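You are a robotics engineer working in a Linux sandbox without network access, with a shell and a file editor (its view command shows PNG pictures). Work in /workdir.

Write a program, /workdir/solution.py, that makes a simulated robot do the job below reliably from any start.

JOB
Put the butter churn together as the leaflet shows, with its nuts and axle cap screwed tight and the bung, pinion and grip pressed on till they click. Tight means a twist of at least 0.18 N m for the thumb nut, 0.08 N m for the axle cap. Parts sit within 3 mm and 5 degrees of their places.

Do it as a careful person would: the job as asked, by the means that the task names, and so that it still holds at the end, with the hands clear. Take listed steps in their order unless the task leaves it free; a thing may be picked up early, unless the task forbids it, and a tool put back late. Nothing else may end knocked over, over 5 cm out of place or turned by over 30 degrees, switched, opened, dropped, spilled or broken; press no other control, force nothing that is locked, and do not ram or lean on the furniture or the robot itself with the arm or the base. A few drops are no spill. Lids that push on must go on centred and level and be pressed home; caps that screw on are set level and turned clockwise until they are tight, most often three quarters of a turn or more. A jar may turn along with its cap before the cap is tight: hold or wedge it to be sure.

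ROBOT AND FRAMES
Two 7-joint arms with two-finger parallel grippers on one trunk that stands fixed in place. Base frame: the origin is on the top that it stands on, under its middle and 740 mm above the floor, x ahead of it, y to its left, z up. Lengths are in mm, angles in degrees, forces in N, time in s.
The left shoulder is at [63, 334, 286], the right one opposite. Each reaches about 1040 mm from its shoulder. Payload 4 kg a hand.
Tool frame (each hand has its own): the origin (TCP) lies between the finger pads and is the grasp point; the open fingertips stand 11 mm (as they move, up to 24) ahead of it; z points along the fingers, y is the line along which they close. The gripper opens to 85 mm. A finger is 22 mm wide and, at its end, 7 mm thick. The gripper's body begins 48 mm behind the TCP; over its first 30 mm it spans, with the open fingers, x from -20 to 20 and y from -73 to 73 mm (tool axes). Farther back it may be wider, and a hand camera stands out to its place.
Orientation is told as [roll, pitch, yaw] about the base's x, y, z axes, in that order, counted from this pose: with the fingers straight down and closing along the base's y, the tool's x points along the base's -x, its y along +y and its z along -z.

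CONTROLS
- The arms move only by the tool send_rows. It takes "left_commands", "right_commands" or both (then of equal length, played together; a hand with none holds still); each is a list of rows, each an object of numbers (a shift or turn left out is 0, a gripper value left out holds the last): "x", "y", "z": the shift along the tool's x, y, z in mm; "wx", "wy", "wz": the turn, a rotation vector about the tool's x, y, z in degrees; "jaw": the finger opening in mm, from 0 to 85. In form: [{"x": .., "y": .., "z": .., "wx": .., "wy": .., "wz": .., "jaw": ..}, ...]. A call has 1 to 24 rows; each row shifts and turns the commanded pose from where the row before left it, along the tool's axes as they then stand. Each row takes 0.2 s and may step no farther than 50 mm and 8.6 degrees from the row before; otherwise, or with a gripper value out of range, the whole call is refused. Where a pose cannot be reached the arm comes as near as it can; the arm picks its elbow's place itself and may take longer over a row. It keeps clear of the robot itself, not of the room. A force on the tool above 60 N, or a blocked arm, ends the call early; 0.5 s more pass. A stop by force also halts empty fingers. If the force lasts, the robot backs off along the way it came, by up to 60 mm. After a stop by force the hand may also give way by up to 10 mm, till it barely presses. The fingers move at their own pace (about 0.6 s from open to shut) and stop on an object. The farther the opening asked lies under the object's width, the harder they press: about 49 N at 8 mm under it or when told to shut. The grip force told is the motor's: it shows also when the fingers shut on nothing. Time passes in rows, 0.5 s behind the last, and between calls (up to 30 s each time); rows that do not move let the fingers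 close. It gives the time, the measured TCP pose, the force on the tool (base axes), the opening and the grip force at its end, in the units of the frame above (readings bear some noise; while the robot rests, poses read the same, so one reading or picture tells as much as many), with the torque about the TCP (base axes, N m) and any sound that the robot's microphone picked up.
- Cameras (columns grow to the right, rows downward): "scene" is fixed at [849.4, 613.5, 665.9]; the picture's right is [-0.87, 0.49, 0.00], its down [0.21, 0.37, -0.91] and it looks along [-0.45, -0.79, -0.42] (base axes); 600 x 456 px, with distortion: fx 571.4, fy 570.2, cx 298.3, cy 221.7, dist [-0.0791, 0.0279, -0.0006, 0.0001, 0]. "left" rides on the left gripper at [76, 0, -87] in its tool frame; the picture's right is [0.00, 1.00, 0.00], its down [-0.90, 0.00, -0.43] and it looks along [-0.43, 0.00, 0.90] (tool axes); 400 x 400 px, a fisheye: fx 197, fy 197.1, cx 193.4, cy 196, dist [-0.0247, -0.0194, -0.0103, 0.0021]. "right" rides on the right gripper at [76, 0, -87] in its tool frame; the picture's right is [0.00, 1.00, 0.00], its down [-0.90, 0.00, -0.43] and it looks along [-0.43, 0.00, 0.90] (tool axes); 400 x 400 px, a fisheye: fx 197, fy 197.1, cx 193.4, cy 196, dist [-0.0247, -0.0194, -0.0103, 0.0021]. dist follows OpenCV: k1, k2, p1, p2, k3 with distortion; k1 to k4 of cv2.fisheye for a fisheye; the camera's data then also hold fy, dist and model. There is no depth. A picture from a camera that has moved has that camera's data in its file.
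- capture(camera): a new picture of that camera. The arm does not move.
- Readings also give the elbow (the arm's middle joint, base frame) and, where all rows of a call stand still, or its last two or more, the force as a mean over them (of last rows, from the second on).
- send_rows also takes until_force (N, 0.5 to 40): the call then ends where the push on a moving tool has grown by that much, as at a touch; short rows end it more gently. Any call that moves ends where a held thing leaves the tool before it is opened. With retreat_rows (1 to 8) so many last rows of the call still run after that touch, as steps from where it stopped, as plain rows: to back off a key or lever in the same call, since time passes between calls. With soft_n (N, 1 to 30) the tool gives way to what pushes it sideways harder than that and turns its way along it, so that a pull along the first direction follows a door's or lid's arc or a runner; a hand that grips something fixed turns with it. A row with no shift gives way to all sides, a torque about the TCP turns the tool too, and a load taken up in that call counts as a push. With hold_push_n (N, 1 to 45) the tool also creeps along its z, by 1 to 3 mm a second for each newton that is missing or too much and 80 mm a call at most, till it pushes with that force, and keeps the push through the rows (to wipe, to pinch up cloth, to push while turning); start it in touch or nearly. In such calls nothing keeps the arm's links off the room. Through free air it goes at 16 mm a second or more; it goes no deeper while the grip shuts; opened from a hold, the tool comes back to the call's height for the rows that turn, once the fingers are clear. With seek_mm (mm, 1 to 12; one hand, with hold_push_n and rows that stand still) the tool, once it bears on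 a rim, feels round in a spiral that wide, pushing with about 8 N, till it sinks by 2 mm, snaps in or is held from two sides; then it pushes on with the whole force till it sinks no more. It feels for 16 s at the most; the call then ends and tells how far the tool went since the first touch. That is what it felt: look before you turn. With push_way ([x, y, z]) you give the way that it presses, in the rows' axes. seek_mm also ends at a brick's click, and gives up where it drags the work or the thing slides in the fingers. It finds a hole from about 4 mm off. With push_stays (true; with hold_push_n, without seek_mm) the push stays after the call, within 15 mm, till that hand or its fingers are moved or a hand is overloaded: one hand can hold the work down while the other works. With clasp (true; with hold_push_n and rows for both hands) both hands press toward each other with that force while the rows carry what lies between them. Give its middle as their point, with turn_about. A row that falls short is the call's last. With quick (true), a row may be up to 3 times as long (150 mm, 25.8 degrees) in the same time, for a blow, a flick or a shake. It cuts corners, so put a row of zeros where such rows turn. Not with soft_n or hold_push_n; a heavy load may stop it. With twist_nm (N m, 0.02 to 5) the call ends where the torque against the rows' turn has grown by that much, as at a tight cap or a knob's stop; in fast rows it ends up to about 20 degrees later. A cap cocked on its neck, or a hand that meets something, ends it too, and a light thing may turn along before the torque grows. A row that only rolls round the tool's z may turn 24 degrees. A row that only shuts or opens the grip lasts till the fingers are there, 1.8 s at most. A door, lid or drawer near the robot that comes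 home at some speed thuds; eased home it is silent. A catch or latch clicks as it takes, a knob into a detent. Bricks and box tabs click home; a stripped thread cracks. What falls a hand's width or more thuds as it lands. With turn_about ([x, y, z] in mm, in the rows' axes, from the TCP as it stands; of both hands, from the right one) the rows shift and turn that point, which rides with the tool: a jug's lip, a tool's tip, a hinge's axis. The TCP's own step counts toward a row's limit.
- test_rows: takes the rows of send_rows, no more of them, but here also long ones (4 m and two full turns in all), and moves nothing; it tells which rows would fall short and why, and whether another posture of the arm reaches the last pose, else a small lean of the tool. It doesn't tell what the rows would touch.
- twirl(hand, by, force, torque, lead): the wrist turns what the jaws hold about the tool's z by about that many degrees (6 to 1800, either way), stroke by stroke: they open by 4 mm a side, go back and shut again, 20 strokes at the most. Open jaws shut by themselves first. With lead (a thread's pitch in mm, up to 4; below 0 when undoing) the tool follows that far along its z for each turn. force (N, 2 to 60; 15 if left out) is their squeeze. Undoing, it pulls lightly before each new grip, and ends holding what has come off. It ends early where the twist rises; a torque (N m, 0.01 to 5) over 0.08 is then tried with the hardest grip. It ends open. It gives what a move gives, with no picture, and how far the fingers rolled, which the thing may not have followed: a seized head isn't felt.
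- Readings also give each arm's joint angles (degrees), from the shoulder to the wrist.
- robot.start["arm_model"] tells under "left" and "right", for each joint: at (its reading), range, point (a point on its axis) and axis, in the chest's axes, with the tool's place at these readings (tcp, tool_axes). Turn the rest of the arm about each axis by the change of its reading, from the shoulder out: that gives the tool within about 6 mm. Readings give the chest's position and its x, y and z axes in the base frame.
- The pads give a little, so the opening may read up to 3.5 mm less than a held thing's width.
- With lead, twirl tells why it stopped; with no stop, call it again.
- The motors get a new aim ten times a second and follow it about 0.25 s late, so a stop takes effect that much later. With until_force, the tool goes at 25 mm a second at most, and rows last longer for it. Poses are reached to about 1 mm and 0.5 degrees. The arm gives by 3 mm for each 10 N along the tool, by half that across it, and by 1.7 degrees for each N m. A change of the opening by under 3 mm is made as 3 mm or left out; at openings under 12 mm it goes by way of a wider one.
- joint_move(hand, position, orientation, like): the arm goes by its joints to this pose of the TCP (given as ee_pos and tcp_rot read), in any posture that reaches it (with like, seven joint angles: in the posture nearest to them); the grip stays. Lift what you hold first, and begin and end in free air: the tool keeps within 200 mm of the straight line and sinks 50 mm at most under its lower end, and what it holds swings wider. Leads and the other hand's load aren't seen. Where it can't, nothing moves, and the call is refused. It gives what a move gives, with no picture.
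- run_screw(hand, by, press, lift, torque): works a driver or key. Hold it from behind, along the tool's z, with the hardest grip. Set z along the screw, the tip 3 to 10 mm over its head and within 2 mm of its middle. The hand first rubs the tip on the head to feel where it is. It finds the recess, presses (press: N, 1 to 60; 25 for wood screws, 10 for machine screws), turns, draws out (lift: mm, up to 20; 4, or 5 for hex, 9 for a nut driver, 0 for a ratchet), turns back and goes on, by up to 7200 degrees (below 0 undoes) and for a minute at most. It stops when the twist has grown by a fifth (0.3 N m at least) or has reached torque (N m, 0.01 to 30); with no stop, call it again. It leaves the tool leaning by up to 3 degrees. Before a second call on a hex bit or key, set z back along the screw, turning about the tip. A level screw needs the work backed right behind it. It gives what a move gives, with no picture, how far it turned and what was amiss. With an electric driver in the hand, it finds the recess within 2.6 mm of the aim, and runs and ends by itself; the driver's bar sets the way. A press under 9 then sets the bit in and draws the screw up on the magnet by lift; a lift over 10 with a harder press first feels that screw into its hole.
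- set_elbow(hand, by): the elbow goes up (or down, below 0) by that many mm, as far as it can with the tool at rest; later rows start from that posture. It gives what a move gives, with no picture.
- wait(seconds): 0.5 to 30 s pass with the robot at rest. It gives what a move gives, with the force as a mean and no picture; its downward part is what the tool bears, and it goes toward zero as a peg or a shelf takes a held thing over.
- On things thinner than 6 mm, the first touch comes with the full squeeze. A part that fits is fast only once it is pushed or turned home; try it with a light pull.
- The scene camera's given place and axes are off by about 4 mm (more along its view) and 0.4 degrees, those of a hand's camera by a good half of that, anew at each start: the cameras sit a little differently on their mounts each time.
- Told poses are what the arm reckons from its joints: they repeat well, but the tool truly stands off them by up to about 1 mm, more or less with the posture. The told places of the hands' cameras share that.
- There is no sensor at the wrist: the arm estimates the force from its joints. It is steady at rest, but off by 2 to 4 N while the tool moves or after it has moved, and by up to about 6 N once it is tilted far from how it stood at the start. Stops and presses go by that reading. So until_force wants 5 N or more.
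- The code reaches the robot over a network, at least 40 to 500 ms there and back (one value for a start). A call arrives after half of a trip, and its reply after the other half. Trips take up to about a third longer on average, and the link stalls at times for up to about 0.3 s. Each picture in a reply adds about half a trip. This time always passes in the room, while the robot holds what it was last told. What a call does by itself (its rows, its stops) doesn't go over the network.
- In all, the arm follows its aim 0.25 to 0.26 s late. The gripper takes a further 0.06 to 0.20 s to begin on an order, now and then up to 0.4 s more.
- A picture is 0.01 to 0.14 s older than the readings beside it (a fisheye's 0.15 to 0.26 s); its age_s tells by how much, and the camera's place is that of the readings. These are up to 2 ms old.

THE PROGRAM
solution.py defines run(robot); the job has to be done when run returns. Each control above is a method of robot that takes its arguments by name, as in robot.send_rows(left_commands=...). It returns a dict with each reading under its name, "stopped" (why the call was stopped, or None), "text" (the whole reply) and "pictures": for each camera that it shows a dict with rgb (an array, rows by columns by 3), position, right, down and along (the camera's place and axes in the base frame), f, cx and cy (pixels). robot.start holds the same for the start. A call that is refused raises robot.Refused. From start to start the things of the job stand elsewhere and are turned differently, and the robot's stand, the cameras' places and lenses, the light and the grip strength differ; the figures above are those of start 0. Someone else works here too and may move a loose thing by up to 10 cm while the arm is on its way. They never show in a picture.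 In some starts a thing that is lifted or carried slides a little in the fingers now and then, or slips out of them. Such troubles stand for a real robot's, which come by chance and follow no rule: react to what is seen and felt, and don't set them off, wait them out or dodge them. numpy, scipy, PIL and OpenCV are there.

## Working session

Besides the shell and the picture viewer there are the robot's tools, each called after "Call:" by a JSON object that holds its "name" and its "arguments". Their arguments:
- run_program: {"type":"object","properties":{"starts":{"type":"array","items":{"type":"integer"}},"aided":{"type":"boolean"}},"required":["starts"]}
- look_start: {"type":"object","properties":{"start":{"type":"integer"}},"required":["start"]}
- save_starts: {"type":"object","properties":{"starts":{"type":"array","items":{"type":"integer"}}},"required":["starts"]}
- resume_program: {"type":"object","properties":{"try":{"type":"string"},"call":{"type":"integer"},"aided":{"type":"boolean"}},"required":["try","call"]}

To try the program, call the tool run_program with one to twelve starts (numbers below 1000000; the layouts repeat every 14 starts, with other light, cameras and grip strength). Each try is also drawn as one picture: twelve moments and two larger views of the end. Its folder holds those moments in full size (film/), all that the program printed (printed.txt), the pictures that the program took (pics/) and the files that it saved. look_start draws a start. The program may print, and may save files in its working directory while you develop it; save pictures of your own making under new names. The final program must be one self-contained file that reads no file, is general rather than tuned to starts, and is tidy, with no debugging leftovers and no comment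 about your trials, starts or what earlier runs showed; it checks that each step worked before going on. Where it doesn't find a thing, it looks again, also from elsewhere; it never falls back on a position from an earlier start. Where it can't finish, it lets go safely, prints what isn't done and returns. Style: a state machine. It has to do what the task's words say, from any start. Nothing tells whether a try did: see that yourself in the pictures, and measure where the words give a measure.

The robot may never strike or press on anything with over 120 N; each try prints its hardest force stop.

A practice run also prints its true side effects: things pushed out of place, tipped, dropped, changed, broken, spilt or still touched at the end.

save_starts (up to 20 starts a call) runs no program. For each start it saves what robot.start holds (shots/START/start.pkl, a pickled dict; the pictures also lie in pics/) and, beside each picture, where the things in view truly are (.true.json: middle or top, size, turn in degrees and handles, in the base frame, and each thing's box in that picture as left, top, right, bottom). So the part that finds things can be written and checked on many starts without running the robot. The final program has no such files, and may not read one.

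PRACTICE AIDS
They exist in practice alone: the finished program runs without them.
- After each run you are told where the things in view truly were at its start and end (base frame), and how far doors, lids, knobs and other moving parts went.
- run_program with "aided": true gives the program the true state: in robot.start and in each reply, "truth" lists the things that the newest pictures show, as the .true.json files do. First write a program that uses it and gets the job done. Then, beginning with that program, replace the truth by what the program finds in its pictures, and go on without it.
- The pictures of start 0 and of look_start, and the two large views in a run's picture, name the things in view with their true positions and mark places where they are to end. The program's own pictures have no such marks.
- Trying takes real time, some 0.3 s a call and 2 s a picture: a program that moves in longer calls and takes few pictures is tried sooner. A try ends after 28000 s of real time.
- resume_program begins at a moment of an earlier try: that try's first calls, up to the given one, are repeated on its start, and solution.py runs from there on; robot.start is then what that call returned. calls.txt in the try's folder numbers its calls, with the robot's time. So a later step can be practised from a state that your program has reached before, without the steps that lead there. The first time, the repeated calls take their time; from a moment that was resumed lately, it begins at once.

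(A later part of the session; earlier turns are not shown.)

Call:
{"name": "run_program", "arguments": {"starts": [1000,1001,1014,1017,1026,1029,1042,1045,1054,1056,1059,1067], "aided": true}}

```text
start 1000: the program ran to its end; ended at 1796 s after 731 calls; force stops 0; side effects: none; picture: runs/044_start1000/film.png
truly, at the start (base frame, mm): churn base middle [203.0, -387.0, 96.0], turned 94.0 degrees; churn jar middle [79.0, -207.0, 48.0], turned 91.0 degrees; paddle dasher middle [112.0, -563.0, 85.0], turned 136.0 degrees; churn lid middle [175.0, -83.0, 13.0], turned 82.0 degrees; pillar middle [99.0, -719.0, 70.0], turned 91.0 degrees; pillar middle [98.0, -667.0, 70.0], turned 91.0 degrees; pillar middle [98.0, -615.0, 70.0], turned 91.0 degrees; gear bridge middle [287.0, -650.0, 10.0], turned 66.0 degrees; bearing bush middle [141.0, -692.0, 20.0], turned 91.0 degrees; gear wheel middle [295.0, -230.0, 12.0], turned 90.0 degrees; filler bung middle [140.0, -640.0, 20.0], turned 91.0 degrees; thumb nut middle [407.0, -475.0, 7.0], turned 120.0 degrees; thumb nut middle [237.0, -512.0, 7.0], turned 98.0 degrees; pinion middle [369.0, -356.0, 12.0], turned 86.0 degrees; axle cap middle [431.0, -306.0, 10.0], turned 87.0 degrees; crank grip middle [435.0, -234.0, 20.0], turned 100.0 degrees
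truly, at the end (base frame, mm): churn base middle [240.0, -379.0, 96.0], turned 89.0 degrees; churn jar middle [250.0, -379.0, 68.0], turned 146.0 degrees; paddle dasher middle [251.0, -380.0, 101.0], turned -138.0 degrees; churn lid middle [251.0, -380.0, 122.0], turned 89.0 degrees; pillar middle [287.0, -318.0, 80.0], turned 179.0 degrees; pillar middle [285.0, -441.0, 80.0], turned 179.0 degrees; pillar middle [185.0, -378.0, 80.0], turned 175.0 degrees; gear bridge middle [236.0, -379.0, 149.0], turned 89.0 degrees; bearing bush middle [251.0, -380.0, 149.0], turned 170.0 degrees; gear wheel middle [184.0, -379.0, 171.0], turned 88.0 degrees; filler bung middle [281.0, -380.0, 131.0], turned 115.0 degrees; thumb nut middle [287.0, -318.0, 157.0], turned 116.0 degrees; thumb nut middle [285.0, -442.0, 157.0], turned 149.0 degrees; pinion middle [251.0, -380.0, 171.0], turned 84.0 degrees; axle cap middle [185.0, -378.0, 188.0], turned 85.0 degrees; crank grip middle [186.0, -345.0, 187.0], turned 33.0 degrees
take: the pillar slipped out of the fingers
take: the nut slipped out of the fingers

start 1001: the program ran to its end; ended at 1466 s after 633 calls; force stops 0; side effects: none; picture: runs/044_start1001/film.png
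truly, at the start (base frame, mm): churn base middle [212.0, -386.0, 96.0], turned 95.0 degrees; churn jar middle [92.0, -205.0, 48.0], turned 95.0 degrees; paddle dasher middle [49.0, -545.0, 85.0], turned 162.0 degrees; churn lid middle [200.0, -78.0, 13.0], turned 91.0 degrees; pillar middle [107.0, -691.0, 70.0], turned 117.0 degrees; pillar middle [84.0, -645.0, 70.0], turned 117.0 degrees; pillar middle [60.0, -599.0, 70.0], turned 117.0 degrees; gear bridge middle [356.0, -642.0, 10.0], turned 89.0 degrees; bearing bush middle [133.0, -649.0, 20.0], turned 117.0 degrees; gear wheel middle [295.0, -230.0, 12.0], turned 90.0 degrees; filler bung middle [109.0, -602.0, 20.0], turned 117.0 degrees; thumb nut middle [326.0, -528.0, 7.0], turned 80.0 degrees; thumb nut middle [392.0, -493.0, 7.0], turned 99.0 degrees; pinion middle [391.0, -365.0, 12.0], turned 104.0 degrees; axle cap middle [404.0, -239.0, 10.0], turned 88.0 degrees; crank grip middle [375.0, -183.0, 20.0], turned 93.0 degrees
truly, at the end (base frame, mm): churn base middle [247.0, -392.0, 96.0], turned 105.0 degrees; churn jar middle [257.0, -390.0, 68.0], turned 176.0 degrees; paddle dasher middle [257.0, -390.0, 101.0], turned -86.0 degrees; churn lid middle [258.0, -390.0, 122.0], turned 105.0 degrees; pillar middle [275.0, -321.0, 80.0], turned -135.0 degrees; pillar middle [194.0, -406.0, 80.0], turned -133.0 degrees; pillar middle [307.0, -441.0, 80.0], turned -136.0 degrees; gear bridge middle [243.0, -394.0, 149.0], turned 105.0 degrees; bearing bush middle [258.0, -390.0, 149.0], turned -149.0 degrees; gear wheel middle [194.0, -407.0, 171.0], turned 104.0 degrees; filler bung middle [287.0, -382.0, 132.0], turned 132.0 degrees; thumb nut middle [276.0, -321.0, 157.0], turned 114.0 degrees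; thumb nut middle [308.0, -440.0, 157.0], turned 121.0 degrees; pinion middle [258.0, -391.0, 171.0], turned 128.0 degrees; axle cap middle [194.0, -407.0, 188.0], turned 90.0 degrees; crank grip middle [186.0, -374.0, 187.0], turned 42.0 degrees

start 1014: the program ran to its end; ended at 1492 s after 704 calls; force stops 0; side effects: none; picture: runs/044_start1014/film.png
truly, at the start (base frame, mm): churn base middle [203.0, -387.0, 96.0], turned 94.0 degrees; churn jar middle [79.0, -207.0, 48.0], turned 91.0 degrees; paddle dasher middle [112.0, -563.0, 85.0], turned 136.0 degrees; churn lid middle [175.0, -83.0, 13.0], turned 82.0 degrees; pillar middle [99.0, -719.0, 70.0], turned 91.0 degrees; pillar middle [98.0, -667.0, 70.0], turned 91.0 degrees; pillar middle [98.0, -615.0, 70.0], turned 91.0 degrees; gear bridge middle [287.0, -650.0, 10.0], turned 66.0 degrees; bearing bush middle [141.0, -692.0, 20.0], turned 91.0 degrees; gear wheel middle [295.0, -230.0, 12.0], turned 90.0 degrees; filler bung middle [140.0, -640.0, 20.0], turned 91.0 degrees; thumb nut middle [407.0, -475.0, 7.0], turned 120.0 degrees; thumb nut middle [237.0, -512.0, 7.0], turned 98.0 degrees; pinion middle [369.0, -356.0, 12.0], turned 86.0 degrees; axle cap middle [431.0, -306.0, 10.0], turned 87.0 degrees; crank grip middle [435.0, -234.0, 20.0], turned 100.0 degrees
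truly, at the end (base frame, mm): churn base middle [242.0, -378.0, 96.0], turned 89.0 degrees; churn jar middle [252.0, -378.0, 68.0], turned 146.0 degrees; paddle dasher middle [252.0, -379.0, 101.0], turned -166.0 degrees; churn lid middle [252.0, -378.0, 122.0], turned 91.0 degrees; pillar middle [289.0, -317.0, 80.0], turned 178.0 degrees; pillar middle [287.0, -441.0, 80.0], turned 176.0 degrees; pillar middle [186.0, -377.0, 80.0], turned 174.0 degrees; gear bridge middle [238.0, -378.0, 149.0], turned 89.0 degrees; bearing bush middle [252.0, -379.0, 149.0], turned 167.0 degrees; gear wheel middle [186.0, -378.0, 171.0], turned 88.0 degrees; filler bung middle [282.0, -378.0, 131.0], turned 116.0 degrees; thumb nut middle [289.0, -317.0, 157.0], turned 133.0 degrees; thumb nut middle [287.0, -441.0, 157.0], turned 145.0 degrees; pinion middle [253.0, -379.0, 171.0], turned 55.0 degrees; axle cap middle [186.0, -377.0, 188.0], turned 83.0 degrees; crank grip middle [188.0, -344.0, 187.0], turned 34.0 degrees
carry: the lid slipped out of the fingers

start 1017: the program ran to its end; ended at 1720 s after 683 calls; force stops 0; side effects: none; picture: runs/044_start1017/film.png
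truly, at the start (base frame, mm): churn base middle [210.0, -395.0, 96.0], turned 90.0 degrees; churn jar middle [83.0, -196.0, 48.0], turned 72.0 degrees; paddle dasher middle [102.0, -560.0, 85.0], turned 124.0 degrees; churn lid middle [261.0, -102.0, 13.0], turned 108.0 degrees; pillar middle [59.0, -711.0, 70.0], turned 79.0 degrees; pillar middle [69.0, -659.0, 70.0], turned 79.0 degrees; pillar middle [78.0, -608.0, 70.0], turned 79.0 degrees; gear bridge middle [303.0, -646.0, 10.0], turned 89.0 degrees; bearing bush middle [105.0, -693.0, 20.0], turned 79.0 degrees; gear wheel middle [300.0, -240.0, 12.0], turned 89.0 degrees; filler bung middle [115.0, -642.0, 20.0], turned 79.0 degrees; thumb nut middle [239.0, -524.0, 7.0], turned 125.0 degrees; thumb nut middle [350.0, -413.0, 7.0], turned 57.0 degrees; pinion middle [332.0, -330.0, 12.0], turned 90.0 degrees; axle cap middle [386.0, -268.0, 10.0], turned 125.0 degrees; crank grip middle [382.0, -177.0, 20.0], turned 86.0 degrees
truly, at the end (base frame, mm): churn base middle [244.0, -404.0, 96.0], turned 100.0 degrees; churn jar middle [255.0, -403.0, 68.0], turned 149.0 degrees; paddle dasher middle [254.0, -403.0, 101.0], turned -148.0 degrees; churn lid middle [255.0, -403.0, 122.0], turned 99.0 degrees; pillar middle [279.0, -334.0, 80.0], turned -174.0 degrees; pillar middle [190.0, -413.0, 80.0], turned 180.0 degrees; pillar middle [300.0, -457.0, 80.0], turned 176.0 degrees; gear bridge middle [240.0, -405.0, 149.0], turned 100.0 degrees; bearing bush middle [254.0, -402.0, 149.0], turned 173.0 degrees; gear wheel middle [190.0, -414.0, 171.0], turned 102.0 degrees; filler bung middle [284.0, -398.0, 131.0], turned 119.0 degrees; thumb nut middle [279.0, -335.0, 157.0], turned -164.0 degrees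; thumb nut middle [300.0, -457.0, 157.0], turned 40.0 degrees; pinion middle [254.0, -402.0, 171.0], turned 99.0 degrees; axle cap middle [190.0, -413.0, 188.0], turned 126.0 degrees; crank grip middle [183.0, -380.0, 187.0], turned 20.0 degrees
the wheel is not home yet: 0.0 mm high, 0.8 mm aside, 2.9 degrees askew

start 1026: the program ran to its end; ended at 1783 s after 738 calls; force stops 0; side effects: none; picture: runs/044_start1026/film.png
truly, at the start (base frame, mm): churn base middle [209.0, -391.0, 96.0], turned 91.0 degrees; churn jar middle [119.0, -204.0, 48.0], turned 84.0 degrees; paddle dasher middle [54.0, -551.0, 85.0], turned 159.0 degrees; churn lid middle [283.0, -103.0, 13.0], turned 73.0 degrees; pillar middle [103.0, -700.0, 70.0], turned 114.0 degrees; pillar middle [82.0, -652.0, 70.0], turned 114.0 degrees; pillar middle [61.0, -604.0, 70.0], turned 114.0 degrees; gear bridge middle [365.0, -643.0, 10.0], turned 97.0 degrees; bearing bush middle [131.0, -659.0, 20.0], turned 114.0 degrees; gear wheel middle [258.0, -236.0, 12.0], turned 92.0 degrees; filler bung middle [110.0, -611.0, 20.0], turned 114.0 degrees; thumb nut middle [322.0, -515.0, 7.0], turned 103.0 degrees; thumb nut middle [374.0, -432.0, 7.0], turned 67.0 degrees; pinion middle [382.0, -364.0, 12.0], turned 108.0 degrees; axle cap middle [400.0, -239.0, 10.0], turned 101.0 degrees; crank grip middle [391.0, -143.0, 20.0], turned 89.0 degrees
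truly, at the end (base frame, mm): churn base middle [241.0, -398.0, 96.0], turned 101.0 degrees; churn jar middle [251.0, -397.0, 68.0], turned -176.0 degrees; churn lid middle [251.0, -397.0, 122.0], turned 100.0 degrees; pillar middle [297.0, -450.0, 80.0], turned -152.0 degrees; pillar middle [186.0, -408.0, 80.0], turned -149.0 degrees; pillar middle [275.0, -329.0, 80.0], turned -144.0 degrees; gear bridge middle [237.0, -399.0, 149.0], turned 101.0 degrees; bearing bush middle [251.0, -397.0, 149.0], turned -157.0 degrees; gear wheel middle [187.0, -409.0, 171.0], turned 102.0 degrees; filler bung middle [281.0, -391.0, 131.0], turned 124.0 degrees; thumb nut middle [298.0, -450.0, 157.0], turned 119.0 degrees; thumb nut middle [275.0, -329.0, 157.0], turned 88.0 degrees; pinion middle [251.0, -397.0, 171.0], turned 124.0 degrees; axle cap middle [187.0, -408.0, 188.0], turned 100.0 degrees; crank grip middle [180.0, -375.0, 187.0], turned 17.0 degrees; loop handle middle [350.0, 4.0, 82.0], turned 90.0 degrees
take: the jar is not where it should be

start 1029: the program ran to its end; ended at 1580 s after 771 calls; force stops 0; side effects: none; picture: runs/044_start1029/film.png
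truly, at the start (base frame, mm): churn base middle [211.0, -386.0, 96.0], turned 94.0 degrees; churn jar middle [92.0, -205.0, 48.0], turned 95.0 degrees; paddle dasher middle [49.0, -546.0, 85.0], turned 162.0 degrees; churn lid middle [200.0, -78.0, 13.0], turned 91.0 degrees; pillar middle [107.0, -691.0, 70.0], turned 117.0 degrees; pillar middle [83.0, -645.0, 70.0], turned 117.0 degrees; pillar middle [60.0, -599.0, 70.0], turned 117.0 degrees; gear bridge middle [356.0, -642.0, 10.0], turned 89.0 degrees; bearing bush middle [133.0, -649.0, 20.0], turned 117.0 degrees; gear wheel middle [295.0, -230.0, 12.0], turned 90.0 degrees; filler bung middle [109.0, -602.0, 20.0], turned 117.0 degrees; thumb nut middle [326.0, -528.0, 7.0], turned 80.0 degrees; thumb nut middle [392.0, -493.0, 7.0], turned 99.0 degrees; pinion middle [391.0, -365.0, 12.0], turned 104.0 degrees; axle cap middle [404.0, -239.0, 10.0], turned 88.0 degrees; crank grip middle [375.0, -183.0, 20.0], turned 93.0 degrees
truly, at the end (base frame, mm): churn base middle [240.0, -392.0, 96.0], turned 104.0 degrees; churn jar middle [250.0, -390.0, 68.0], turned -173.0 degrees; churn lid middle [251.0, -391.0, 122.0], turned 104.0 degrees; pillar middle [270.0, -321.0, 80.0], turned -145.0 degrees; pillar middle [186.0, -405.0, 80.0], turned -142.0 degrees; pillar middle [299.0, -442.0, 80.0], turned -135.0 degrees; gear bridge middle [236.0, -394.0, 149.0], turned 104.0 degrees; bearing bush middle [250.0, -391.0, 149.0], turned -151.0 degrees; gear wheel middle [187.0, -406.0, 171.0], turned 104.0 degrees; filler bung middle [280.0, -384.0, 131.0], turned 130.0 degrees; thumb nut middle [270.0, -321.0, 157.0], turned 116.0 degrees; thumb nut middle [300.0, -441.0, 157.0], turned 117.0 degrees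; pinion middle [250.0, -391.0, 171.0], turned 126.0 degrees; axle cap middle [186.0, -406.0, 188.0], turned 89.0 degrees; crank grip middle [178.0, -373.0, 187.0], turned 37.0 degrees; loop handle middle [350.0, 4.0, 82.0], turned 90.0 degrees
take: the jar is not where it should be
take: the bridge slipped out of the fingers

start 1042: the program ran to its end; ended at 1613 s after 646 calls; force stops 0; side effects: none; picture: runs/044_start1042/film.png
truly, at the start (base frame, mm): churn base middle [203.0, -387.0, 96.0], turned 94.0 degrees; churn jar middle [79.0, -207.0, 48.0], turned 91.0 degrees; paddle dasher middle [112.0, -563.0, 85.0], turned 136.0 degrees; churn lid middle [175.0, -83.0, 13.0], turned 82.0 degrees; pillar middle [99.0, -719.0, 70.0], turned 91.0 degrees; pillar middle [98.0, -667.0, 70.0], turned 91.0 degrees; pillar middle [98.0, -615.0, 70.0], turned 91.0 degrees; gear bridge middle [287.0, -650.0, 10.0], turned 66.0 degrees; bearing bush middle [141.0, -692.0, 20.0], turned 91.0 degrees; gear wheel middle [295.0, -230.0, 12.0], turned 90.0 degrees; filler bung middle [140.0, -640.0, 20.0], turned 91.0 degrees; thumb nut middle [407.0, -475.0, 7.0], turned 120.0 degrees; thumb nut middle [237.0, -512.0, 7.0], turned 98.0 degrees; pinion middle [369.0, -356.0, 12.0], turned 86.0 degrees; axle cap middle [431.0, -306.0, 10.0], turned 87.0 degrees; crank grip middle [435.0, -234.0, 20.0], turned 100.0 degrees
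truly, at the end (base frame, mm): churn base middle [244.0, -378.0, 96.0], turned 89.0 degrees; churn jar middle [255.0, -379.0, 68.0], turned 147.0 degrees; paddle dasher middle [254.0, -379.0, 101.0], turned -147.0 degrees; churn lid middle [255.0, -379.0, 122.0], turned 89.0 degrees; pillar middle [292.0, -317.0, 80.0], turned 176.0 degrees; pillar middle [288.0, -441.0, 80.0], turned 175.0 degrees; pillar middle [189.0, -377.0, 80.0], turned 175.0 degrees; gear bridge middle [240.0, -378.0, 149.0], turned 89.0 degrees; bearing bush middle [255.0, -379.0, 149.0], turned 167.0 degrees; gear wheel middle [189.0, -378.0, 171.0], turned 88.0 degrees; filler bung middle [285.0, -380.0, 132.0], turned 114.0 degrees; thumb nut middle [292.0, -317.0, 157.0], turned 122.0 degrees; thumb nut middle [289.0, -441.0, 157.0], turned 145.0 degrees; pinion middle [255.0, -379.0, 171.0], turned 120.0 degrees; axle cap middle [189.0, -377.0, 188.0], turned 82.0 degrees; crank grip middle [190.0, -344.0, 187.0], turned 33.0 degrees

start 1045: the program ran to its end; ended at 1658 s after 703 calls; force stops 0; side effects: none; picture: runs/044_start1045/film.png
truly, at the start (base frame, mm): churn base middle [210.0, -395.0, 96.0], turned 90.0 degrees; churn jar middle [83.0, -196.0, 48.0], turned 72.0 degrees; paddle dasher middle [102.0, -560.0, 85.0], turned 124.0 degrees; churn lid middle [261.0, -102.0, 13.0], turned 108.0 degrees; pillar middle [59.0, -711.0, 70.0], turned 79.0 degrees; pillar middle [69.0, -659.0, 70.0], turned 79.0 degrees; pillar middle [78.0, -608.0, 70.0], turned 79.0 degrees; gear bridge middle [303.0, -646.0, 10.0], turned 89.0 degrees; bearing bush middle [105.0, -693.0, 20.0], turned 79.0 degrees; gear wheel middle [300.0, -240.0, 12.0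], turned 89.0 degrees; filler bung middle [115.0, -642.0, 20.0], turned 79.0 degrees; thumb nut middle [239.0, -524.0, 7.0], turned 125.0 degrees; thumb nut middle [350.0, -413.0, 7.0], turned 57.0 degrees; pinion middle [332.0, -330.0, 12.0], turned 90.0 degrees; axle cap middle [386.0, -269.0, 10.0], turned 125.0 degrees; crank grip middle [382.0, -177.0, 20.0], turned 86.0 degrees
truly, at the end (base frame, mm): churn base middle [234.0, -398.0, 96.0], turned 94.0 degrees; churn jar middle [244.0, -398.0, 68.0], turned 144.0 degrees; paddle dasher middle [245.0, -398.0, 101.0], turned -167.0 degrees; churn lid middle [245.0, -398.0, 122.0], turned 93.0 degrees; pillar middle [179.0, -402.0, 80.0], turned -177.0 degrees; pillar middle [275.0, -333.0, 80.0], turned 173.0 degrees; pillar middle [285.0, -457.0, 80.0], turned 170.0 degrees; gear bridge middle [230.0, -399.0, 149.0], turned 94.0 degrees; bearing bush middle [245.0, -398.0, 149.0], turned 167.0 degrees; gear wheel middle [179.0, -403.0, 171.0], turned 94.0 degrees; filler bung middle [275.0, -396.0, 131.0], turned 113.0 degrees; thumb nut middle [275.0, -333.0, 157.0], turned -177.0 degrees; thumb nut middle [285.0, -457.0, 157.0], turned 4.0 degrees; pinion middle [245.0, -399.0, 171.0], turned 86.0 degrees; axle cap middle [179.0, -402.0, 188.0], turned 118.0 degrees; crank grip middle [177.0, -369.0, 187.0], turned 15.0 degrees
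carry: the lid slipped out of the fingers

start 1054: the program ran to its end; ended at 1675 s after 674 calls; force stops 0; side effects: none; picture: runs/044_start1054/film.png
truly, at the start (base frame, mm): churn base middle [209.0, -391.0, 96.0], turned 91.0 degrees; churn jar middle [119.0, -204.0, 48.0], turned 84.0 degrees; paddle dasher middle [54.0, -551.0, 85.0], turned 159.0 degrees; churn lid middle [283.0, -103.0, 13.0], turned 73.0 degrees; pillar middle [103.0, -700.0, 70.0], turned 114.0 degrees; pillar middle [82.0, -652.0, 70.0], turned 114.0 degrees; pillar middle [61.0, -604.0, 70.0], turned 114.0 degrees; gear bridge middle [365.0, -643.0, 10.0], turned 97.0 degrees; bearing bush middle [131.0, -659.0, 20.0], turned 114.0 degrees; gear wheel middle [258.0, -236.0, 12.0], turned 92.0 degrees; filler bung middle [110.0, -611.0, 20.0], turned 114.0 degrees; thumb nut middle [322.0, -515.0, 7.0], turned 103.0 degrees; thumb nut middle [374.0, -432.0, 7.0], turned 67.0 degrees; pinion middle [382.0, -364.0, 12.0], turned 108.0 degrees; axle cap middle [400.0, -239.0, 10.0], turned 101.0 degrees; crank grip middle [391.0, -143.0, 20.0], turned 89.0 degrees
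truly, at the end (base frame, mm): churn base middle [243.0, -400.0, 96.0], turned 102.0 degrees; churn jar middle [253.0, -398.0, 68.0], turned 179.0 degrees; paddle dasher middle [253.0, -398.0, 101.0], turned -94.0 degrees; churn lid middle [253.0, -398.0, 122.0], turned 103.0 degrees; pillar middle [301.0, -450.0, 80.0], turned -152.0 degrees; pillar middle [189.0, -411.0, 80.0], turned -148.0 degrees; pillar middle [275.0, -329.0, 80.0], turned -143.0 degrees; gear bridge middle [239.0, -401.0, 149.0], turned 102.0 degrees; bearing bush middle [253.0, -398.0, 149.0], turned -155.0 degrees; gear wheel middle [189.0, -412.0, 171.0], turned 103.0 degrees; filler bung middle [282.0, -391.0, 132.0], turned 126.0 degrees; thumb nut middle [301.0, -450.0, 157.0], turned -144.0 degrees; thumb nut middle [274.0, -329.0, 157.0], turned 89.0 degrees; pinion middle [253.0, -398.0, 171.0], turned 124.0 degrees; axle cap middle [189.0, -411.0, 188.0], turned 102.0 degrees; crank grip middle [181.0, -379.0, 187.0], turned 20.0 degrees

start 1056: the program ran to its end; ended at 1778 s after 706 calls; force stops 0; side effects: none; picture: runs/044_start1056/film.png
truly, at the start (base frame, mm): churn base middle [203.0, -387.0, 96.0], turned 94.0 degrees; churn jar middle [79.0, -207.0, 48.0], turned 91.0 degrees; paddle dasher middle [112.0, -563.0, 85.0], turned 136.0 degrees; churn lid middle [175.0, -83.0, 13.0], turned 82.0 degrees; pillar middle [99.0, -719.0, 70.0], turned 91.0 degrees; pillar middle [98.0, -667.0, 70.0], turned 91.0 degrees; pillar middle [98.0, -615.0, 70.0], turned 91.0 degrees; gear bridge middle [287.0, -650.0, 10.0], turned 66.0 degrees; bearing bush middle [141.0, -692.0, 20.0], turned 91.0 degrees; gear wheel middle [295.0, -230.0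, 12.0], turned 90.0 degrees; filler bung middle [140.0, -640.0, 20.0], turned 91.0 degrees; thumb nut middle [407.0, -475.0, 7.0], turned 120.0 degrees; thumb nut middle [237.0, -512.0, 7.0], turned 98.0 degrees; pinion middle [369.0, -356.0, 12.0], turned 86.0 degrees; axle cap middle [431.0, -306.0, 10.0], turned 87.0 degrees; crank grip middle [435.0, -234.0, 20.0], turned 100.0 degrees
truly, at the end (base frame, mm): churn base middle [244.0, -376.0, 96.0], turned 87.0 degrees; churn jar middle [255.0, -376.0, 68.0], turned 145.0 degrees; paddle dasher middle [255.0, -376.0, 101.0], turned -149.0 degrees; churn lid middle [256.0, -376.0, 122.0], turned 86.0 degrees; pillar middle [189.0, -373.0, 80.0], turned 175.0 degrees; pillar middle [287.0, -440.0, 80.0], turned 173.0 degrees; pillar middle [294.0, -317.0, 80.0], turned 174.0 degrees; gear bridge middle [241.0, -376.0, 149.0], turned 87.0 degrees; bearing bush middle [255.0, -376.0, 149.0], turned 167.0 degrees; gear wheel middle [189.0, -373.0, 171.0], turned 85.0 degrees; filler bung middle [285.0, -378.0, 131.0], turned 113.0 degrees; thumb nut middle [294.0, -317.0, 157.0], turned 132.0 degrees; thumb nut middle [287.0, -441.0, 157.0], turned 151.0 degrees; pinion middle [255.0, -377.0, 171.0], turned 117.0 degrees; axle cap middle [189.0, -373.0, 188.0], turned 81.0 degrees; crank grip middle [192.0, -339.0, 187.0], turned 31.0 degrees
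take: the nut is not where it should be

start 1059: the program ran to its end; ended at 981 s after 688 calls; force stops 0; side effects: none; picture: runs/044_start1059/film.png
truly, at the start (base frame, mm): churn base middle [210.0, -395.0, 96.0], turned 90.0 degrees; churn jar middle [83.0, -196.0, 48.0], turned 72.0 degrees; paddle dasher middle [102.0, -560.0, 85.0], turned 124.0 degrees; churn lid middle [261.0, -102.0, 13.0], turned 108.0 degrees; pillar middle [59.0, -711.0, 70.0], turned 79.0 degrees; pillar middle [69.0, -659.0, 70.0], turned 79.0 degrees; pillar middle [78.0, -608.0, 70.0], turned 79.0 degrees; gear bridge middle [303.0, -646.0, 10.0], turned 89.0 degrees; bearing bush middle [105.0, -693.0, 20.0], turned 79.0 degrees; gear wheel middle [300.0, -240.0, 12.0], turned 89.0 degrees; filler bung middle [115.0, -642.0, 20.0], turned 79.0 degrees; thumb nut middle [239.0, -524.0, 7.0], turned 125.0 degrees; thumb nut middle [350.0, -413.0, 7.0], turned 57.0 degrees; pinion middle [332.0, -330.0, 12.0], turned 90.0 degrees; axle cap middle [386.0, -269.0, 10.0], turned 125.0 degrees; crank grip middle [382.0, -177.0, 20.0], turned 86.0 degrees
truly, at the end (base frame, mm): churn base middle [242.0, -390.0, 96.0], turned 85.0 degrees; churn jar middle [252.0, -392.0, 68.0], turned 135.0 degrees; paddle dasher middle [252.0, -392.0, 101.0], turned -161.0 degrees; churn lid middle [251.0, -392.0, 122.0], turned 85.0 degrees; pillar middle [187.0, -385.0, 80.0], turned 175.0 degrees; pillar middle [294.0, -332.0, 80.0], turned 164.0 degrees; pillar middle [282.0, -456.0, 80.0], turned 161.0 degrees; gear bridge middle [386.0, -600.0, 10.0], turned 92.0 degrees; bearing bush middle [105.0, -693.0, 20.0], turned 80.0 degrees; gear wheel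 middle [300.0, -240.0, 12.0], turned 89.0 degrees; filler bung middle [281.0, -395.0, 131.0], turned 104.0 degrees; thumb nut middle [239.0, -524.0, 7.0], turned 125.0 degrees; thumb nut middle [350.0, -413.0, 7.0], turned 57.0 degrees; pinion middle [392.0, -340.0, 12.0], turned 88.0 degrees; axle cap middle [386.0, -269.0, 10.0], turned 125.0 degrees; crank grip middle [382.0, -177.0, 20.0], turned 86.0 degrees
carry: the lid slipped out of the fingers
the lid is not home yet: 0.0 mm high, 0.4 mm aside, 6.0 degrees askew
take: the bridge is not where it should be
take: the right hand does not get to [ 370. -600.   59.]
take: the right hand does not get to [ 370. -600.   59.]
take: the right hand does not get to [ 370. -600.   59.]
take: the right hand does not get to [ 370. -600.   59.]
take: the right hand does not get to [ 370. -600.   59.]
not done: bridge, bush, nut, nut, pinion, wheel, cap, grip

start 1067: the program ran to its end; ended at 1563 s after 732 calls; force stops 0; side effects: none; picture: runs/044_start1067/film.png
truly, at the start (base frame, mm): churn base middle [227.0, -389.0, 96.0], turned 85.0 degrees; churn jar middle [170.0, -225.0, 48.0], turned 86.0 degrees; paddle dasher middle [53.0, -500.0, 85.0], turned 134.0 degrees; churn lid middle [185.0, -96.0, 13.0], turned 70.0 degrees; pillar middle [36.0, -656.0, 70.0], turned 89.0 degrees; pillar middle [37.0, -604.0, 70.0], turned 89.0 degrees; pillar middle [37.0, -552.0, 70.0], turned 89.0 degrees; gear bridge middle [270.0, -646.0, 10.0], turned 124.0 degrees; bearing bush middle [79.0, -630.0, 20.0], turned 89.0 degrees; gear wheel middle [295.0, -230.0, 12.0], turned 90.0 degrees; filler bung middle [79.0, -578.0, 20.0], turned 89.0 degrees; thumb nut middle [418.0, -383.0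, 7.0], turned 67.0 degrees; thumb nut middle [387.0, -501.0, 7.0], turned 120.0 degrees; pinion middle [346.0, -320.0, 12.0], turned 88.0 degrees; axle cap middle [391.0, -247.0, 10.0], turned 70.0 degrees; crank grip middle [328.0, -111.0, 20.0], turned 125.0 degrees
truly, at the end (base frame, mm): churn base middle [238.0, -389.0, 96.0], turned 85.0 degrees; churn jar middle [249.0, -390.0, 68.0], turned 157.0 degrees; paddle dasher middle [249.0, -390.0, 101.0], turned -129.0 degrees; churn lid middle [249.0, -390.0, 122.0], turned 85.0 degrees; pillar middle [184.0, -384.0, 80.0], turned 178.0 degrees; pillar middle [290.0, -331.0, 80.0], turned 177.0 degrees; pillar middle [278.0, -455.0, 80.0], turned 178.0 degrees; gear bridge middle [234.0, -388.0, 149.0], turned 85.0 degrees; bearing bush middle [249.0, -390.0, 149.0], turned 175.0 degrees; gear wheel middle [183.0, -385.0, 171.0], turned 83.0 degrees; filler bung middle [279.0, -392.0, 131.0], turned 109.0 degrees; thumb nut middle [290.0, -332.0, 157.0], turned 58.0 degrees; thumb nut middle [279.0, -455.0, 157.0], turned 120.0 degrees; pinion middle [249.0, -391.0, 171.0], turned 114.0 degrees; axle cap middle [183.0, -384.0, 188.0], turned 52.0 degrees; crank grip middle [187.0, -351.0, 187.0], turned 29.0 degrees
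take: the nut is not where it should be
```

```bash
cd /workdir; dev/D 044_start1059 'TROUBLE in take: the bridge is not' 'TROUBLE in take: the right' 210 | grep -v "^ fit\|^ search\|TRUTH\|^ look" | sed 's/F\[[^]]*\]//; s/right hand out of reach, approached as far as the arm can//' | tail -32
```

```text
 . 651.0 1 [142.6 -503.1 290.2] h-62.1 l0.0  w60.8 q[-85, -15, -4, 10]
 . 653.0 7 [252.9 -349.4 290.6] h-64.8 l0.1  w60.8 q[-78, -44, -17, -24]
 . 654.0 2 [253.5 -350.4 289.5] h-64.8 l0.4  w60.8 q[-78, -44, -17, -24]
 . 654.8 1 [253.6 -350.4 289.6] h-64.8 l0.4  w60.8 q[-78, -44, -17, -24]
 . 657.3 9 [254.4 -350.3 289.8] h-9.8 l-0.2  w60.8 q[-58, -35, -11, 17]
 . 658.3 2 [254. -349.5 290.] h-10.4 l-0.2  w60.8 q[-58, -35, -11, 17]
 . 659.1 1 [254. -349.5 290.] h-10.4 l-0.2  w60.8 q[-58, -35, -11, 17]
 . 661.5 9 [253.6 -349.4 290.2] h45.4 l-0.1  w60.8 q[-41, -24, -7, 65]
 . 662.5 2 [253.6 -351. 290.] h44.8 l-0.1  w60.8 q[-41, -24, -7, 64]
 . 663.3 1 [253.6 -350.9 290.] h44.8 l-0.1  w60.8 q[-41, -24, -7, 64]
 . 665.4 7 [226.3 -167.1 289.] h37.9 l0.3  w60.8 q[-41, -58, -19, 27]
 . 666.5 2 [227.3 -168.1 289.9] h37.9 l-0.3  w60.8 q[-40, -57, -20, 28]
 . 667.3 1 [227.3 -168.1 290.] h37.9 l-0.3  w60.8 q[-40, -57, -20, 28]
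 cpu 3.8
choose bridge t=667.3
take bridge t=667.3
 . 676.2 20 [370. -601.1 238.4] h-77.8 l0.0  w31.6 q[-176, -99, -39, 5]
 . 677.2 2 [369.3 -600.3 240.7] h-78.2 l0.0  w31.6 q[-175, -98, -39, 4]
 . 678.0 1 [369.3 -600.3 240.6] h-78.2 l0.0  w31.6 q[-175, -98, -39, 4]
 . 681.2 12 [370.3 -600. 240.] h1.5 l0.0  w31.6 q[-175, -99, -38, 84]
 . 682.2 2 [369.2 -599.1 239.7] h1.3 l0.0  w31.6 q[-175, -99, -38, 84]
 . 686.4 24 uf: 10 [371.4 -599.2 157.] h1.9 l0.0  w31.6 q[-176, -87, -59, 102] : row 18 (row 18: joint 1 at its end (1 is at the shoulder); 
 . 687.7 13 uf: 10 [373.5 -599.1 142.8] h2.3 l-0.4  w31.6 q[-176, -88, -61, 103] : row 4 (row 4: joint 1 at its end (1 is at the shoulder)
 . 688.5 1 [373.5 -599.1 142.9] h2.3 l-0.4  w31.6 q[-176, -88, -61, 103]
 . 689.7 5 [374.7 -598. 137.1] h2.3 l-0.4  w31.6 q[-176, -91, -60, 102] : row 1 (row 1: joint 1 at its end (1 is at the shoulder); short by
 . 690.5 4 [376. -598. 128.4] h2.8 l-0.1  w31.6 q[-175, -89, -62, 103] : row 1 (row 1: joint 1 at its end (1 is at the shoulder); short by 
 . 691.3 4 [376. -597.8 124.8] h2.8 l-0.1  w31.6 q[-175, -90, -63, 104] : row 1 (row 1: joint 1 at its end (1 is at the shoulder); short by
 . 692.0 4 [377.1 -597.7 121.4] h3.3 l-0.1  w31.6 q[-175, -88, -64, 105] : row 1 (row 1: joint 1 at its end (1 is at the shoulder); short b
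 . 692.8 4 [378.2 -596.5 118.8] h3.3 l-0.1  w31.6 q[-175, -89, -64, 105] : row 1 (row 1: joint 1 at its end (1 is at the shoulder); short 
 . 693.6 4 [379.1 -597. 115.7] h3.3 l-0.1  w31.6 q[-175, -89, -64, 105] : row 1 (row 1: joint 1 at its end (1 is at the shoulder); short 
 . 694.4 3 [379.4 -597. 112.8] h3.8 l-0.5  w31.6 q[-175, -89, -66, 106] : row 1 (row 1: joint 1 at its end (1 is at the shoulder); short b
 TROUBLE in take: the right hand does not get to [370. -600. 59.]
```

```bash
cd /workdir; ls; wc -l dev/src/*; cat dev/src/40_arm.py
```

```text
dev
pics
runs
shots
solution.py
start0
   43 dev/src/00_head.py
  225 dev/src/10_shapes.py
  170 dev/src/20_sight.py
  209 dev/src/30_search.py
  190 dev/src/40_arm.py
  162 dev/src/50_plan.py
   85 dev/src/55_fallen.py
  648 dev/src/60_job.py
 1732 total
# ---------------------------------------------------------------- arms

CRUISE = 215.0  # Whatever hangs no lower than this passes over everything on the table.
ROW_KEYS = ("x", "y", "z", "wx", "wy", "wz")


class Trouble(Exception):
    """A step did not go as it should."""


@dataclass(frozen=True)
class Pose:
    """A place of the TCP. The heading is the way from it to the hand's camera; the lean tips the wrist that way."""
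    point: np.ndarray
    heading: float
    lean: float = 0.0

    @property
    def axes(self):
        return turn(0, 0, self.heading) @ turn(180, 0, 0) @ turn(0, -self.lean, 0)

    def moved(self, shift):
        return replace(self, point=self.point + shift)

    def at_least(self, z):
        return self.moved(UP * max(z - self.point[2], 0))


class Link:
    """Calls the robot, and keeps its newest readings and whether it heard a click."""

    def __init__(self, robot):
        self.robot, self.readings, self.clicked = robot, robot.start, False

    def call(self, control, **arguments):
        try:
            reply = getattr(self.robot, control)(**arguments)
        except self.robot.Refused as refusal:
            raise Trouble(f"{control} was refused: {refusal}") from refusal
        if control != "capture":
            self.readings = reply
            heard = [line for line in reply["text"].splitlines() if line.startswith("heard")]
            self.clicked |= any(word in line for line in heard for word in ("snap", "click"))
        return reply


class Arm:
    """One arm, with the part that it holds. `hold` is that part's origin and axes in the tool's frame."""

    def __init__(self, link, hand):
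        self.link, self.hand = link, hand
        self.side = 1 if hand == "left" else -1
        self.shoulder = np.array([60.0, 330.0 * self.side, 286.0])
        self.mount = np.zeros(6)
        self.part = self.hold = self.width = None

    def read(self, name):
        return np.array(self.link.readings[f"{self.hand}_{name}"], float)

    @property
    def point(self):
        return self.read("ee_pos")

    @property
    def axes(self):
        return Rotation.from_euler("xyz", self.read("tcp_rot"), degrees=True).as_matrix() @ turn(0, 180, 0)

    @property
    def opening(self):
        return float(self.read("grip_width"))

    @property
    def pose(self):
        about = self.azimuth(self.point) - self.side * self.read("joint angles")[6]
        heading = about + wrap(bearing(self.axes[:, 1]) + 90 - about)
        return Pose(self.point, heading, float(np.degrees(np.arctan2(-self.axes[2, 0], -self.axes[2, 2]))))

    @property
    def twist(self):
        """How far the hand is turned from the front of the part that it holds, if that has a front."""
        return wrap(self.pose.heading - self.part.yaw) if GRASPS[self.part.kind].keyed else 0.0

    def azimuth(self, point):
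        return bearing(point - self.shoulder)

    def around(self, azimuth, radius, z):
        return level(self.shoulder, z) + radius * unit(azimuth)

    def reaches(self, pose):
        wrist = pose.point - 309 * pose.axes[:, 2]
        roll = pose.heading - self.azimuth(pose.point)
        return 246 < np.linalg.norm(wrist - self.shoulder) < 735 and abs(roll) < 135

    def send(self, rows, **options):
        """Plays rows, and tells whether they ended early. Only a stop that was asked for is no trouble."""
        for first in range(0, len(rows), 24):
            commands = {f"{self.hand}_commands": rows[first:first + 24]}
            stopped = self.link.call("send_rows", **commands, **options)["stopped"]
            if self.part:
                self.part.origin, self.part.axes = self.point + self.axes @ self.hold[0], self.axes @ self.hold[1]
                if self.opening < self.width - 3 or "left the tool" in (stopped or ""):
                    lost, self.part = self.part, None
                    raise Trouble(f"the {lost.kind} slipped out of the fingers")
            if stopped and not options:
                raise Trouble(stopped)
            if stopped:
                return True
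        return False

    def follow(self, poses, gain=1.0, jaw=None, **options):
        rows, point, axes = [], self.point, self.axes
        for pose in poses:
            step = np.r_[(pose.point - point) @ axes, Rotation.from_matrix(axes.T @ pose.axes).as_rotvec(degrees=True)]
            rows.append({**dict(zip(ROW_KEYS, (gain * step).tolist())), **({} if jaw is None else {"jaw": jaw})})
            point, axes = pose.point, pose.axes
        return self.send(rows, **options)

    def way(self, start, end, pace=35.0, curved=False):
        """Poses from start to end, along a line or curved round the arm's own column."""
        ends = np.array([(*pose.point, self.azimuth(pose.point), span(pose.point, self.shoulder),
                          pose.heading, pose.lean) for pose in (start, end)])
        change = ends[1] - ends[0]
        swing = np.radians(change[3]) * ends[:, 4].max()
        length = np.linalg.norm((change[2], change[4], swing) if curved else change[:3])
        count = int(max(length / pace, np.hypot(*change[5:]) / 7.5)) + 1
        return [Pose(self.around(row[3], row[4], row[2]) if curved else row[:3], row[5], row[6])
                for row in np.linspace(*ends, count + 1)[1:]]

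    def go(self, goal, pace=35.0, **options):
        return self.follow(self.way(self.pose, goal, pace), **options)

    def shift(self, vector, pace, **options):
        """Moves straight by a vector, and tells whether that ended early."""
        count = int(np.linalg.norm(vector) / pace) + 1
        return self.send([dict(zip(ROW_KEYS, (vector @ self.axes / count).tolist()))] * count, **options)

    def rise(self, height, pace=35.0):
        self.shift(UP * height, pace)

    def travel(self, goal, jaw=None):
        """Goes up, over everything, and down to the goal. A hand that leans far travels upright."""
        hang = max(fingertip(0), np.linalg.norm(self.hold[0]) if self.part else 0)
        start = self.pose
        up, over = start.at_least(CRUISE + hang), goal.at_least(CRUISE + hang)
        stops = [up, over]
        if max(abs(up.lean), abs(over.lean)) > 30:
            stops[1:1] = replace(up, lean=0), replace(over, lean=0)
        legs = [pose for leg in zip(stops, stops[1:]) for pose in self.way(*leg, curved=True)]
        self.follow(self.way(start, up) + legs, jaw=jaw)
        self.follow(self.way(self.pose, over) + self.way(over, goal, 25))

    def settle(self, goal, within=0.4):
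        """Creeps up on a pose till the readings agree with it."""
        for _ in range(7):
            miss = goal.point - self.point
            askew = np.degrees(Rotation.from_matrix(self.axes.T @ goal.axes).magnitude())
            if np.hypot(*miss[:2]) < within and abs(miss[2]) < 2 * within and askew < within:
                return
            self.go(goal, 20, gain=0.6 if np.linalg.norm(miss) < 2.5 else 1.0)
        if np.linalg.norm(goal.point - self.point) > 3:
            raise Trouble(f"the {self.hand} hand does not get to {goal.point.round()}")

    def lower(self, depth, pace=2.5, force=7.0):
        """Goes straight down, and tells whether it touched something."""
        return self.shift(-UP * depth, pace, until_force=force)

    def push(self, force, rows=({},) * 5, **options):
        """Bears straight down with a force."""
        self.send(list(rows), hold_push_n=force, push_way=(-UP @ self.axes).tolist(), **options)

    def jaw(self, opening):
        self.send([{"jaw": opening}])

    def take_hold(self, part, axes):
        self.part, self.width = part, self.opening
        self.hold = (part.origin - self.point) @ axes, axes.T @ part.axes

    def let_go(self, opening):
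        self.part = None
        self.jaw(opening)

    def pose_for(self, origin, heading):
        """The pose that stands the held part upright at a place."""
        pose = Pose(origin, heading, -float(np.degrees(np.arcsin(self.hold[1][0, 2]))))
        return pose.moved(-pose.axes @ self.hold[0])

    def look(self):
        self.send([{}])
        picture = self.link.call("capture", camera=self.hand)["pictures"][self.hand]
        return Sight(picture, self.point, self.axes, self.opening, self.mount)
```

```bash
cd /workdir; cat dev/src/00_head.py; cat dev/build.py; cat dev/midjob.py; ls runs 2>/dev/null | tail -30
```

```text
"""Puts the butter churn together as its leaflet shows.

The hand cameras find the parts by colour and measure them by fitting their outlines. A state machine takes
each step of the leaflet through find, take, place and check. Lengths are in mm, angles in degrees.
"""
import functools
import itertools
from collections import Counter
from dataclasses import dataclass, replace

import cv2
import numpy as np
from scipy import ndimage
from scipy.spatial.transform import Rotation

UP = np.array([0.0, 0.0, 1.0])


def wrap(angle):
    return (angle + 180) % 360 - 180


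def unit(angle):
    return np.array([np.cos(np.radians(angle)), np.sin(np.radians(angle)), 0.0])


def bearing(vector):
    return float(np.degrees(np.arctan2(vector[1], vector[0])))


def level(point, z=0.0):
    return np.array([point[0], point[1], z], float)


def span(a, b):
    """The horizontal distance of two points."""
    return float(np.hypot(a[0] - b[0], a[1] - b[1]))


def turn(*rotation_vector):
    return Rotation.from_rotvec(np.array(rotation_vector, float), degrees=True).as_matrix()


import glob,sys,re
src='\n\n'.join(open(f).read().rstrip('\n')+'\n' for f in sorted(glob.glob('/workdir/dev/src/*.py')))
if 'final' not in sys.argv:
    job=open('/workdir/dev/src/60_job.py').read()
    names=set(re.findall(r'    def (\w+)\(self\):',job))-{'run','step','base','look_round','heading'}
    states=sorted(n for n in names if re.search(r'self\.'+n+r'\b(?!\()',job) and not re.search(r'@property\n    def '+n+r'\(',job))
    src+=f'\n\nSTATES = {states}\n'+open('/workdir/dev/hooks.py').read()
    for a in sys.argv[1:]: src+='\n'+open(a).read()
open('/workdir/solution.py','w').write(src)
compile(src,'solution.py','exec'); print(len(src.splitlines()),'lines', states if 'final' not in sys.argv else '')

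def run(robot):
    j = _J[0] = Job(robot); arm = j.arm = j.right
    j.link.call('wait', seconds=0.5)
    try:
        arm.jaw(60); arm.go(arm.pose.at_least(VIEW_HEIGHT), 20)
        T = [t for t in robot.capture(camera='scene')['truth'] if t['name'] in _NAMES]
        t = next(t for t in T if t['name'] == 'churn base'); a = t['yaw'] - 90
        j.churn['base'] = standing('base', level(t['centre']) + 10.4 * unit(a), a)
        while j.steps and any(t['name'].split()[-1] == j.step.kind and span(t['centre'], j.target(0)) < 20 and abs(t['foot_top_z'][0] - j.step.home) < 2.5 for t in T):
            s = j.steps.pop(0)
            if s.kind in WITH_PLAY: j.churn[s.kind] = standing(s.kind, level(j.churn[s.onto].at(s.spot), s.home), a)
            else: j.base.solids += tuple(x.shifted(*s.spot, s.home) for x in SHAPES[s.kind])
        _log('STEPS', [s.kind for s in j.steps])
        S = j.look_round()
        for k in ('wheel', 'bridge'):
            if k in j.missing(): j.locate(k, S)
        j.calibrate(S)
        for k in j.missing():
            if k != j.step.kind: j.locate(k, S)
        j.troubles = 1
        j.steps = j.steps[:_HOW_MANY]
        j.survey = j.next_step; j.review = j.finish
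        j.run()
    finally:
        _log('END', _now(), 'left', len(j.steps)); _pk.dump(_REC, open('data.pkl', 'wb'))
_HOW_MANY = 1
033_start71
034_start68
035_start65
036_start200
036_start201
036_start202
036_start203
036_start204
036_start205
036_start206
036_start207
036_start208
036_start209
036_start210
036_start211
037_start204
038_start211
039_start206
044_start1000
044_start1001
044_start1014
044_start1017
044_start1026
044_start1029
044_start1042
044_start1045
044_start1054
044_start1056
044_start1059
044_start1067
```

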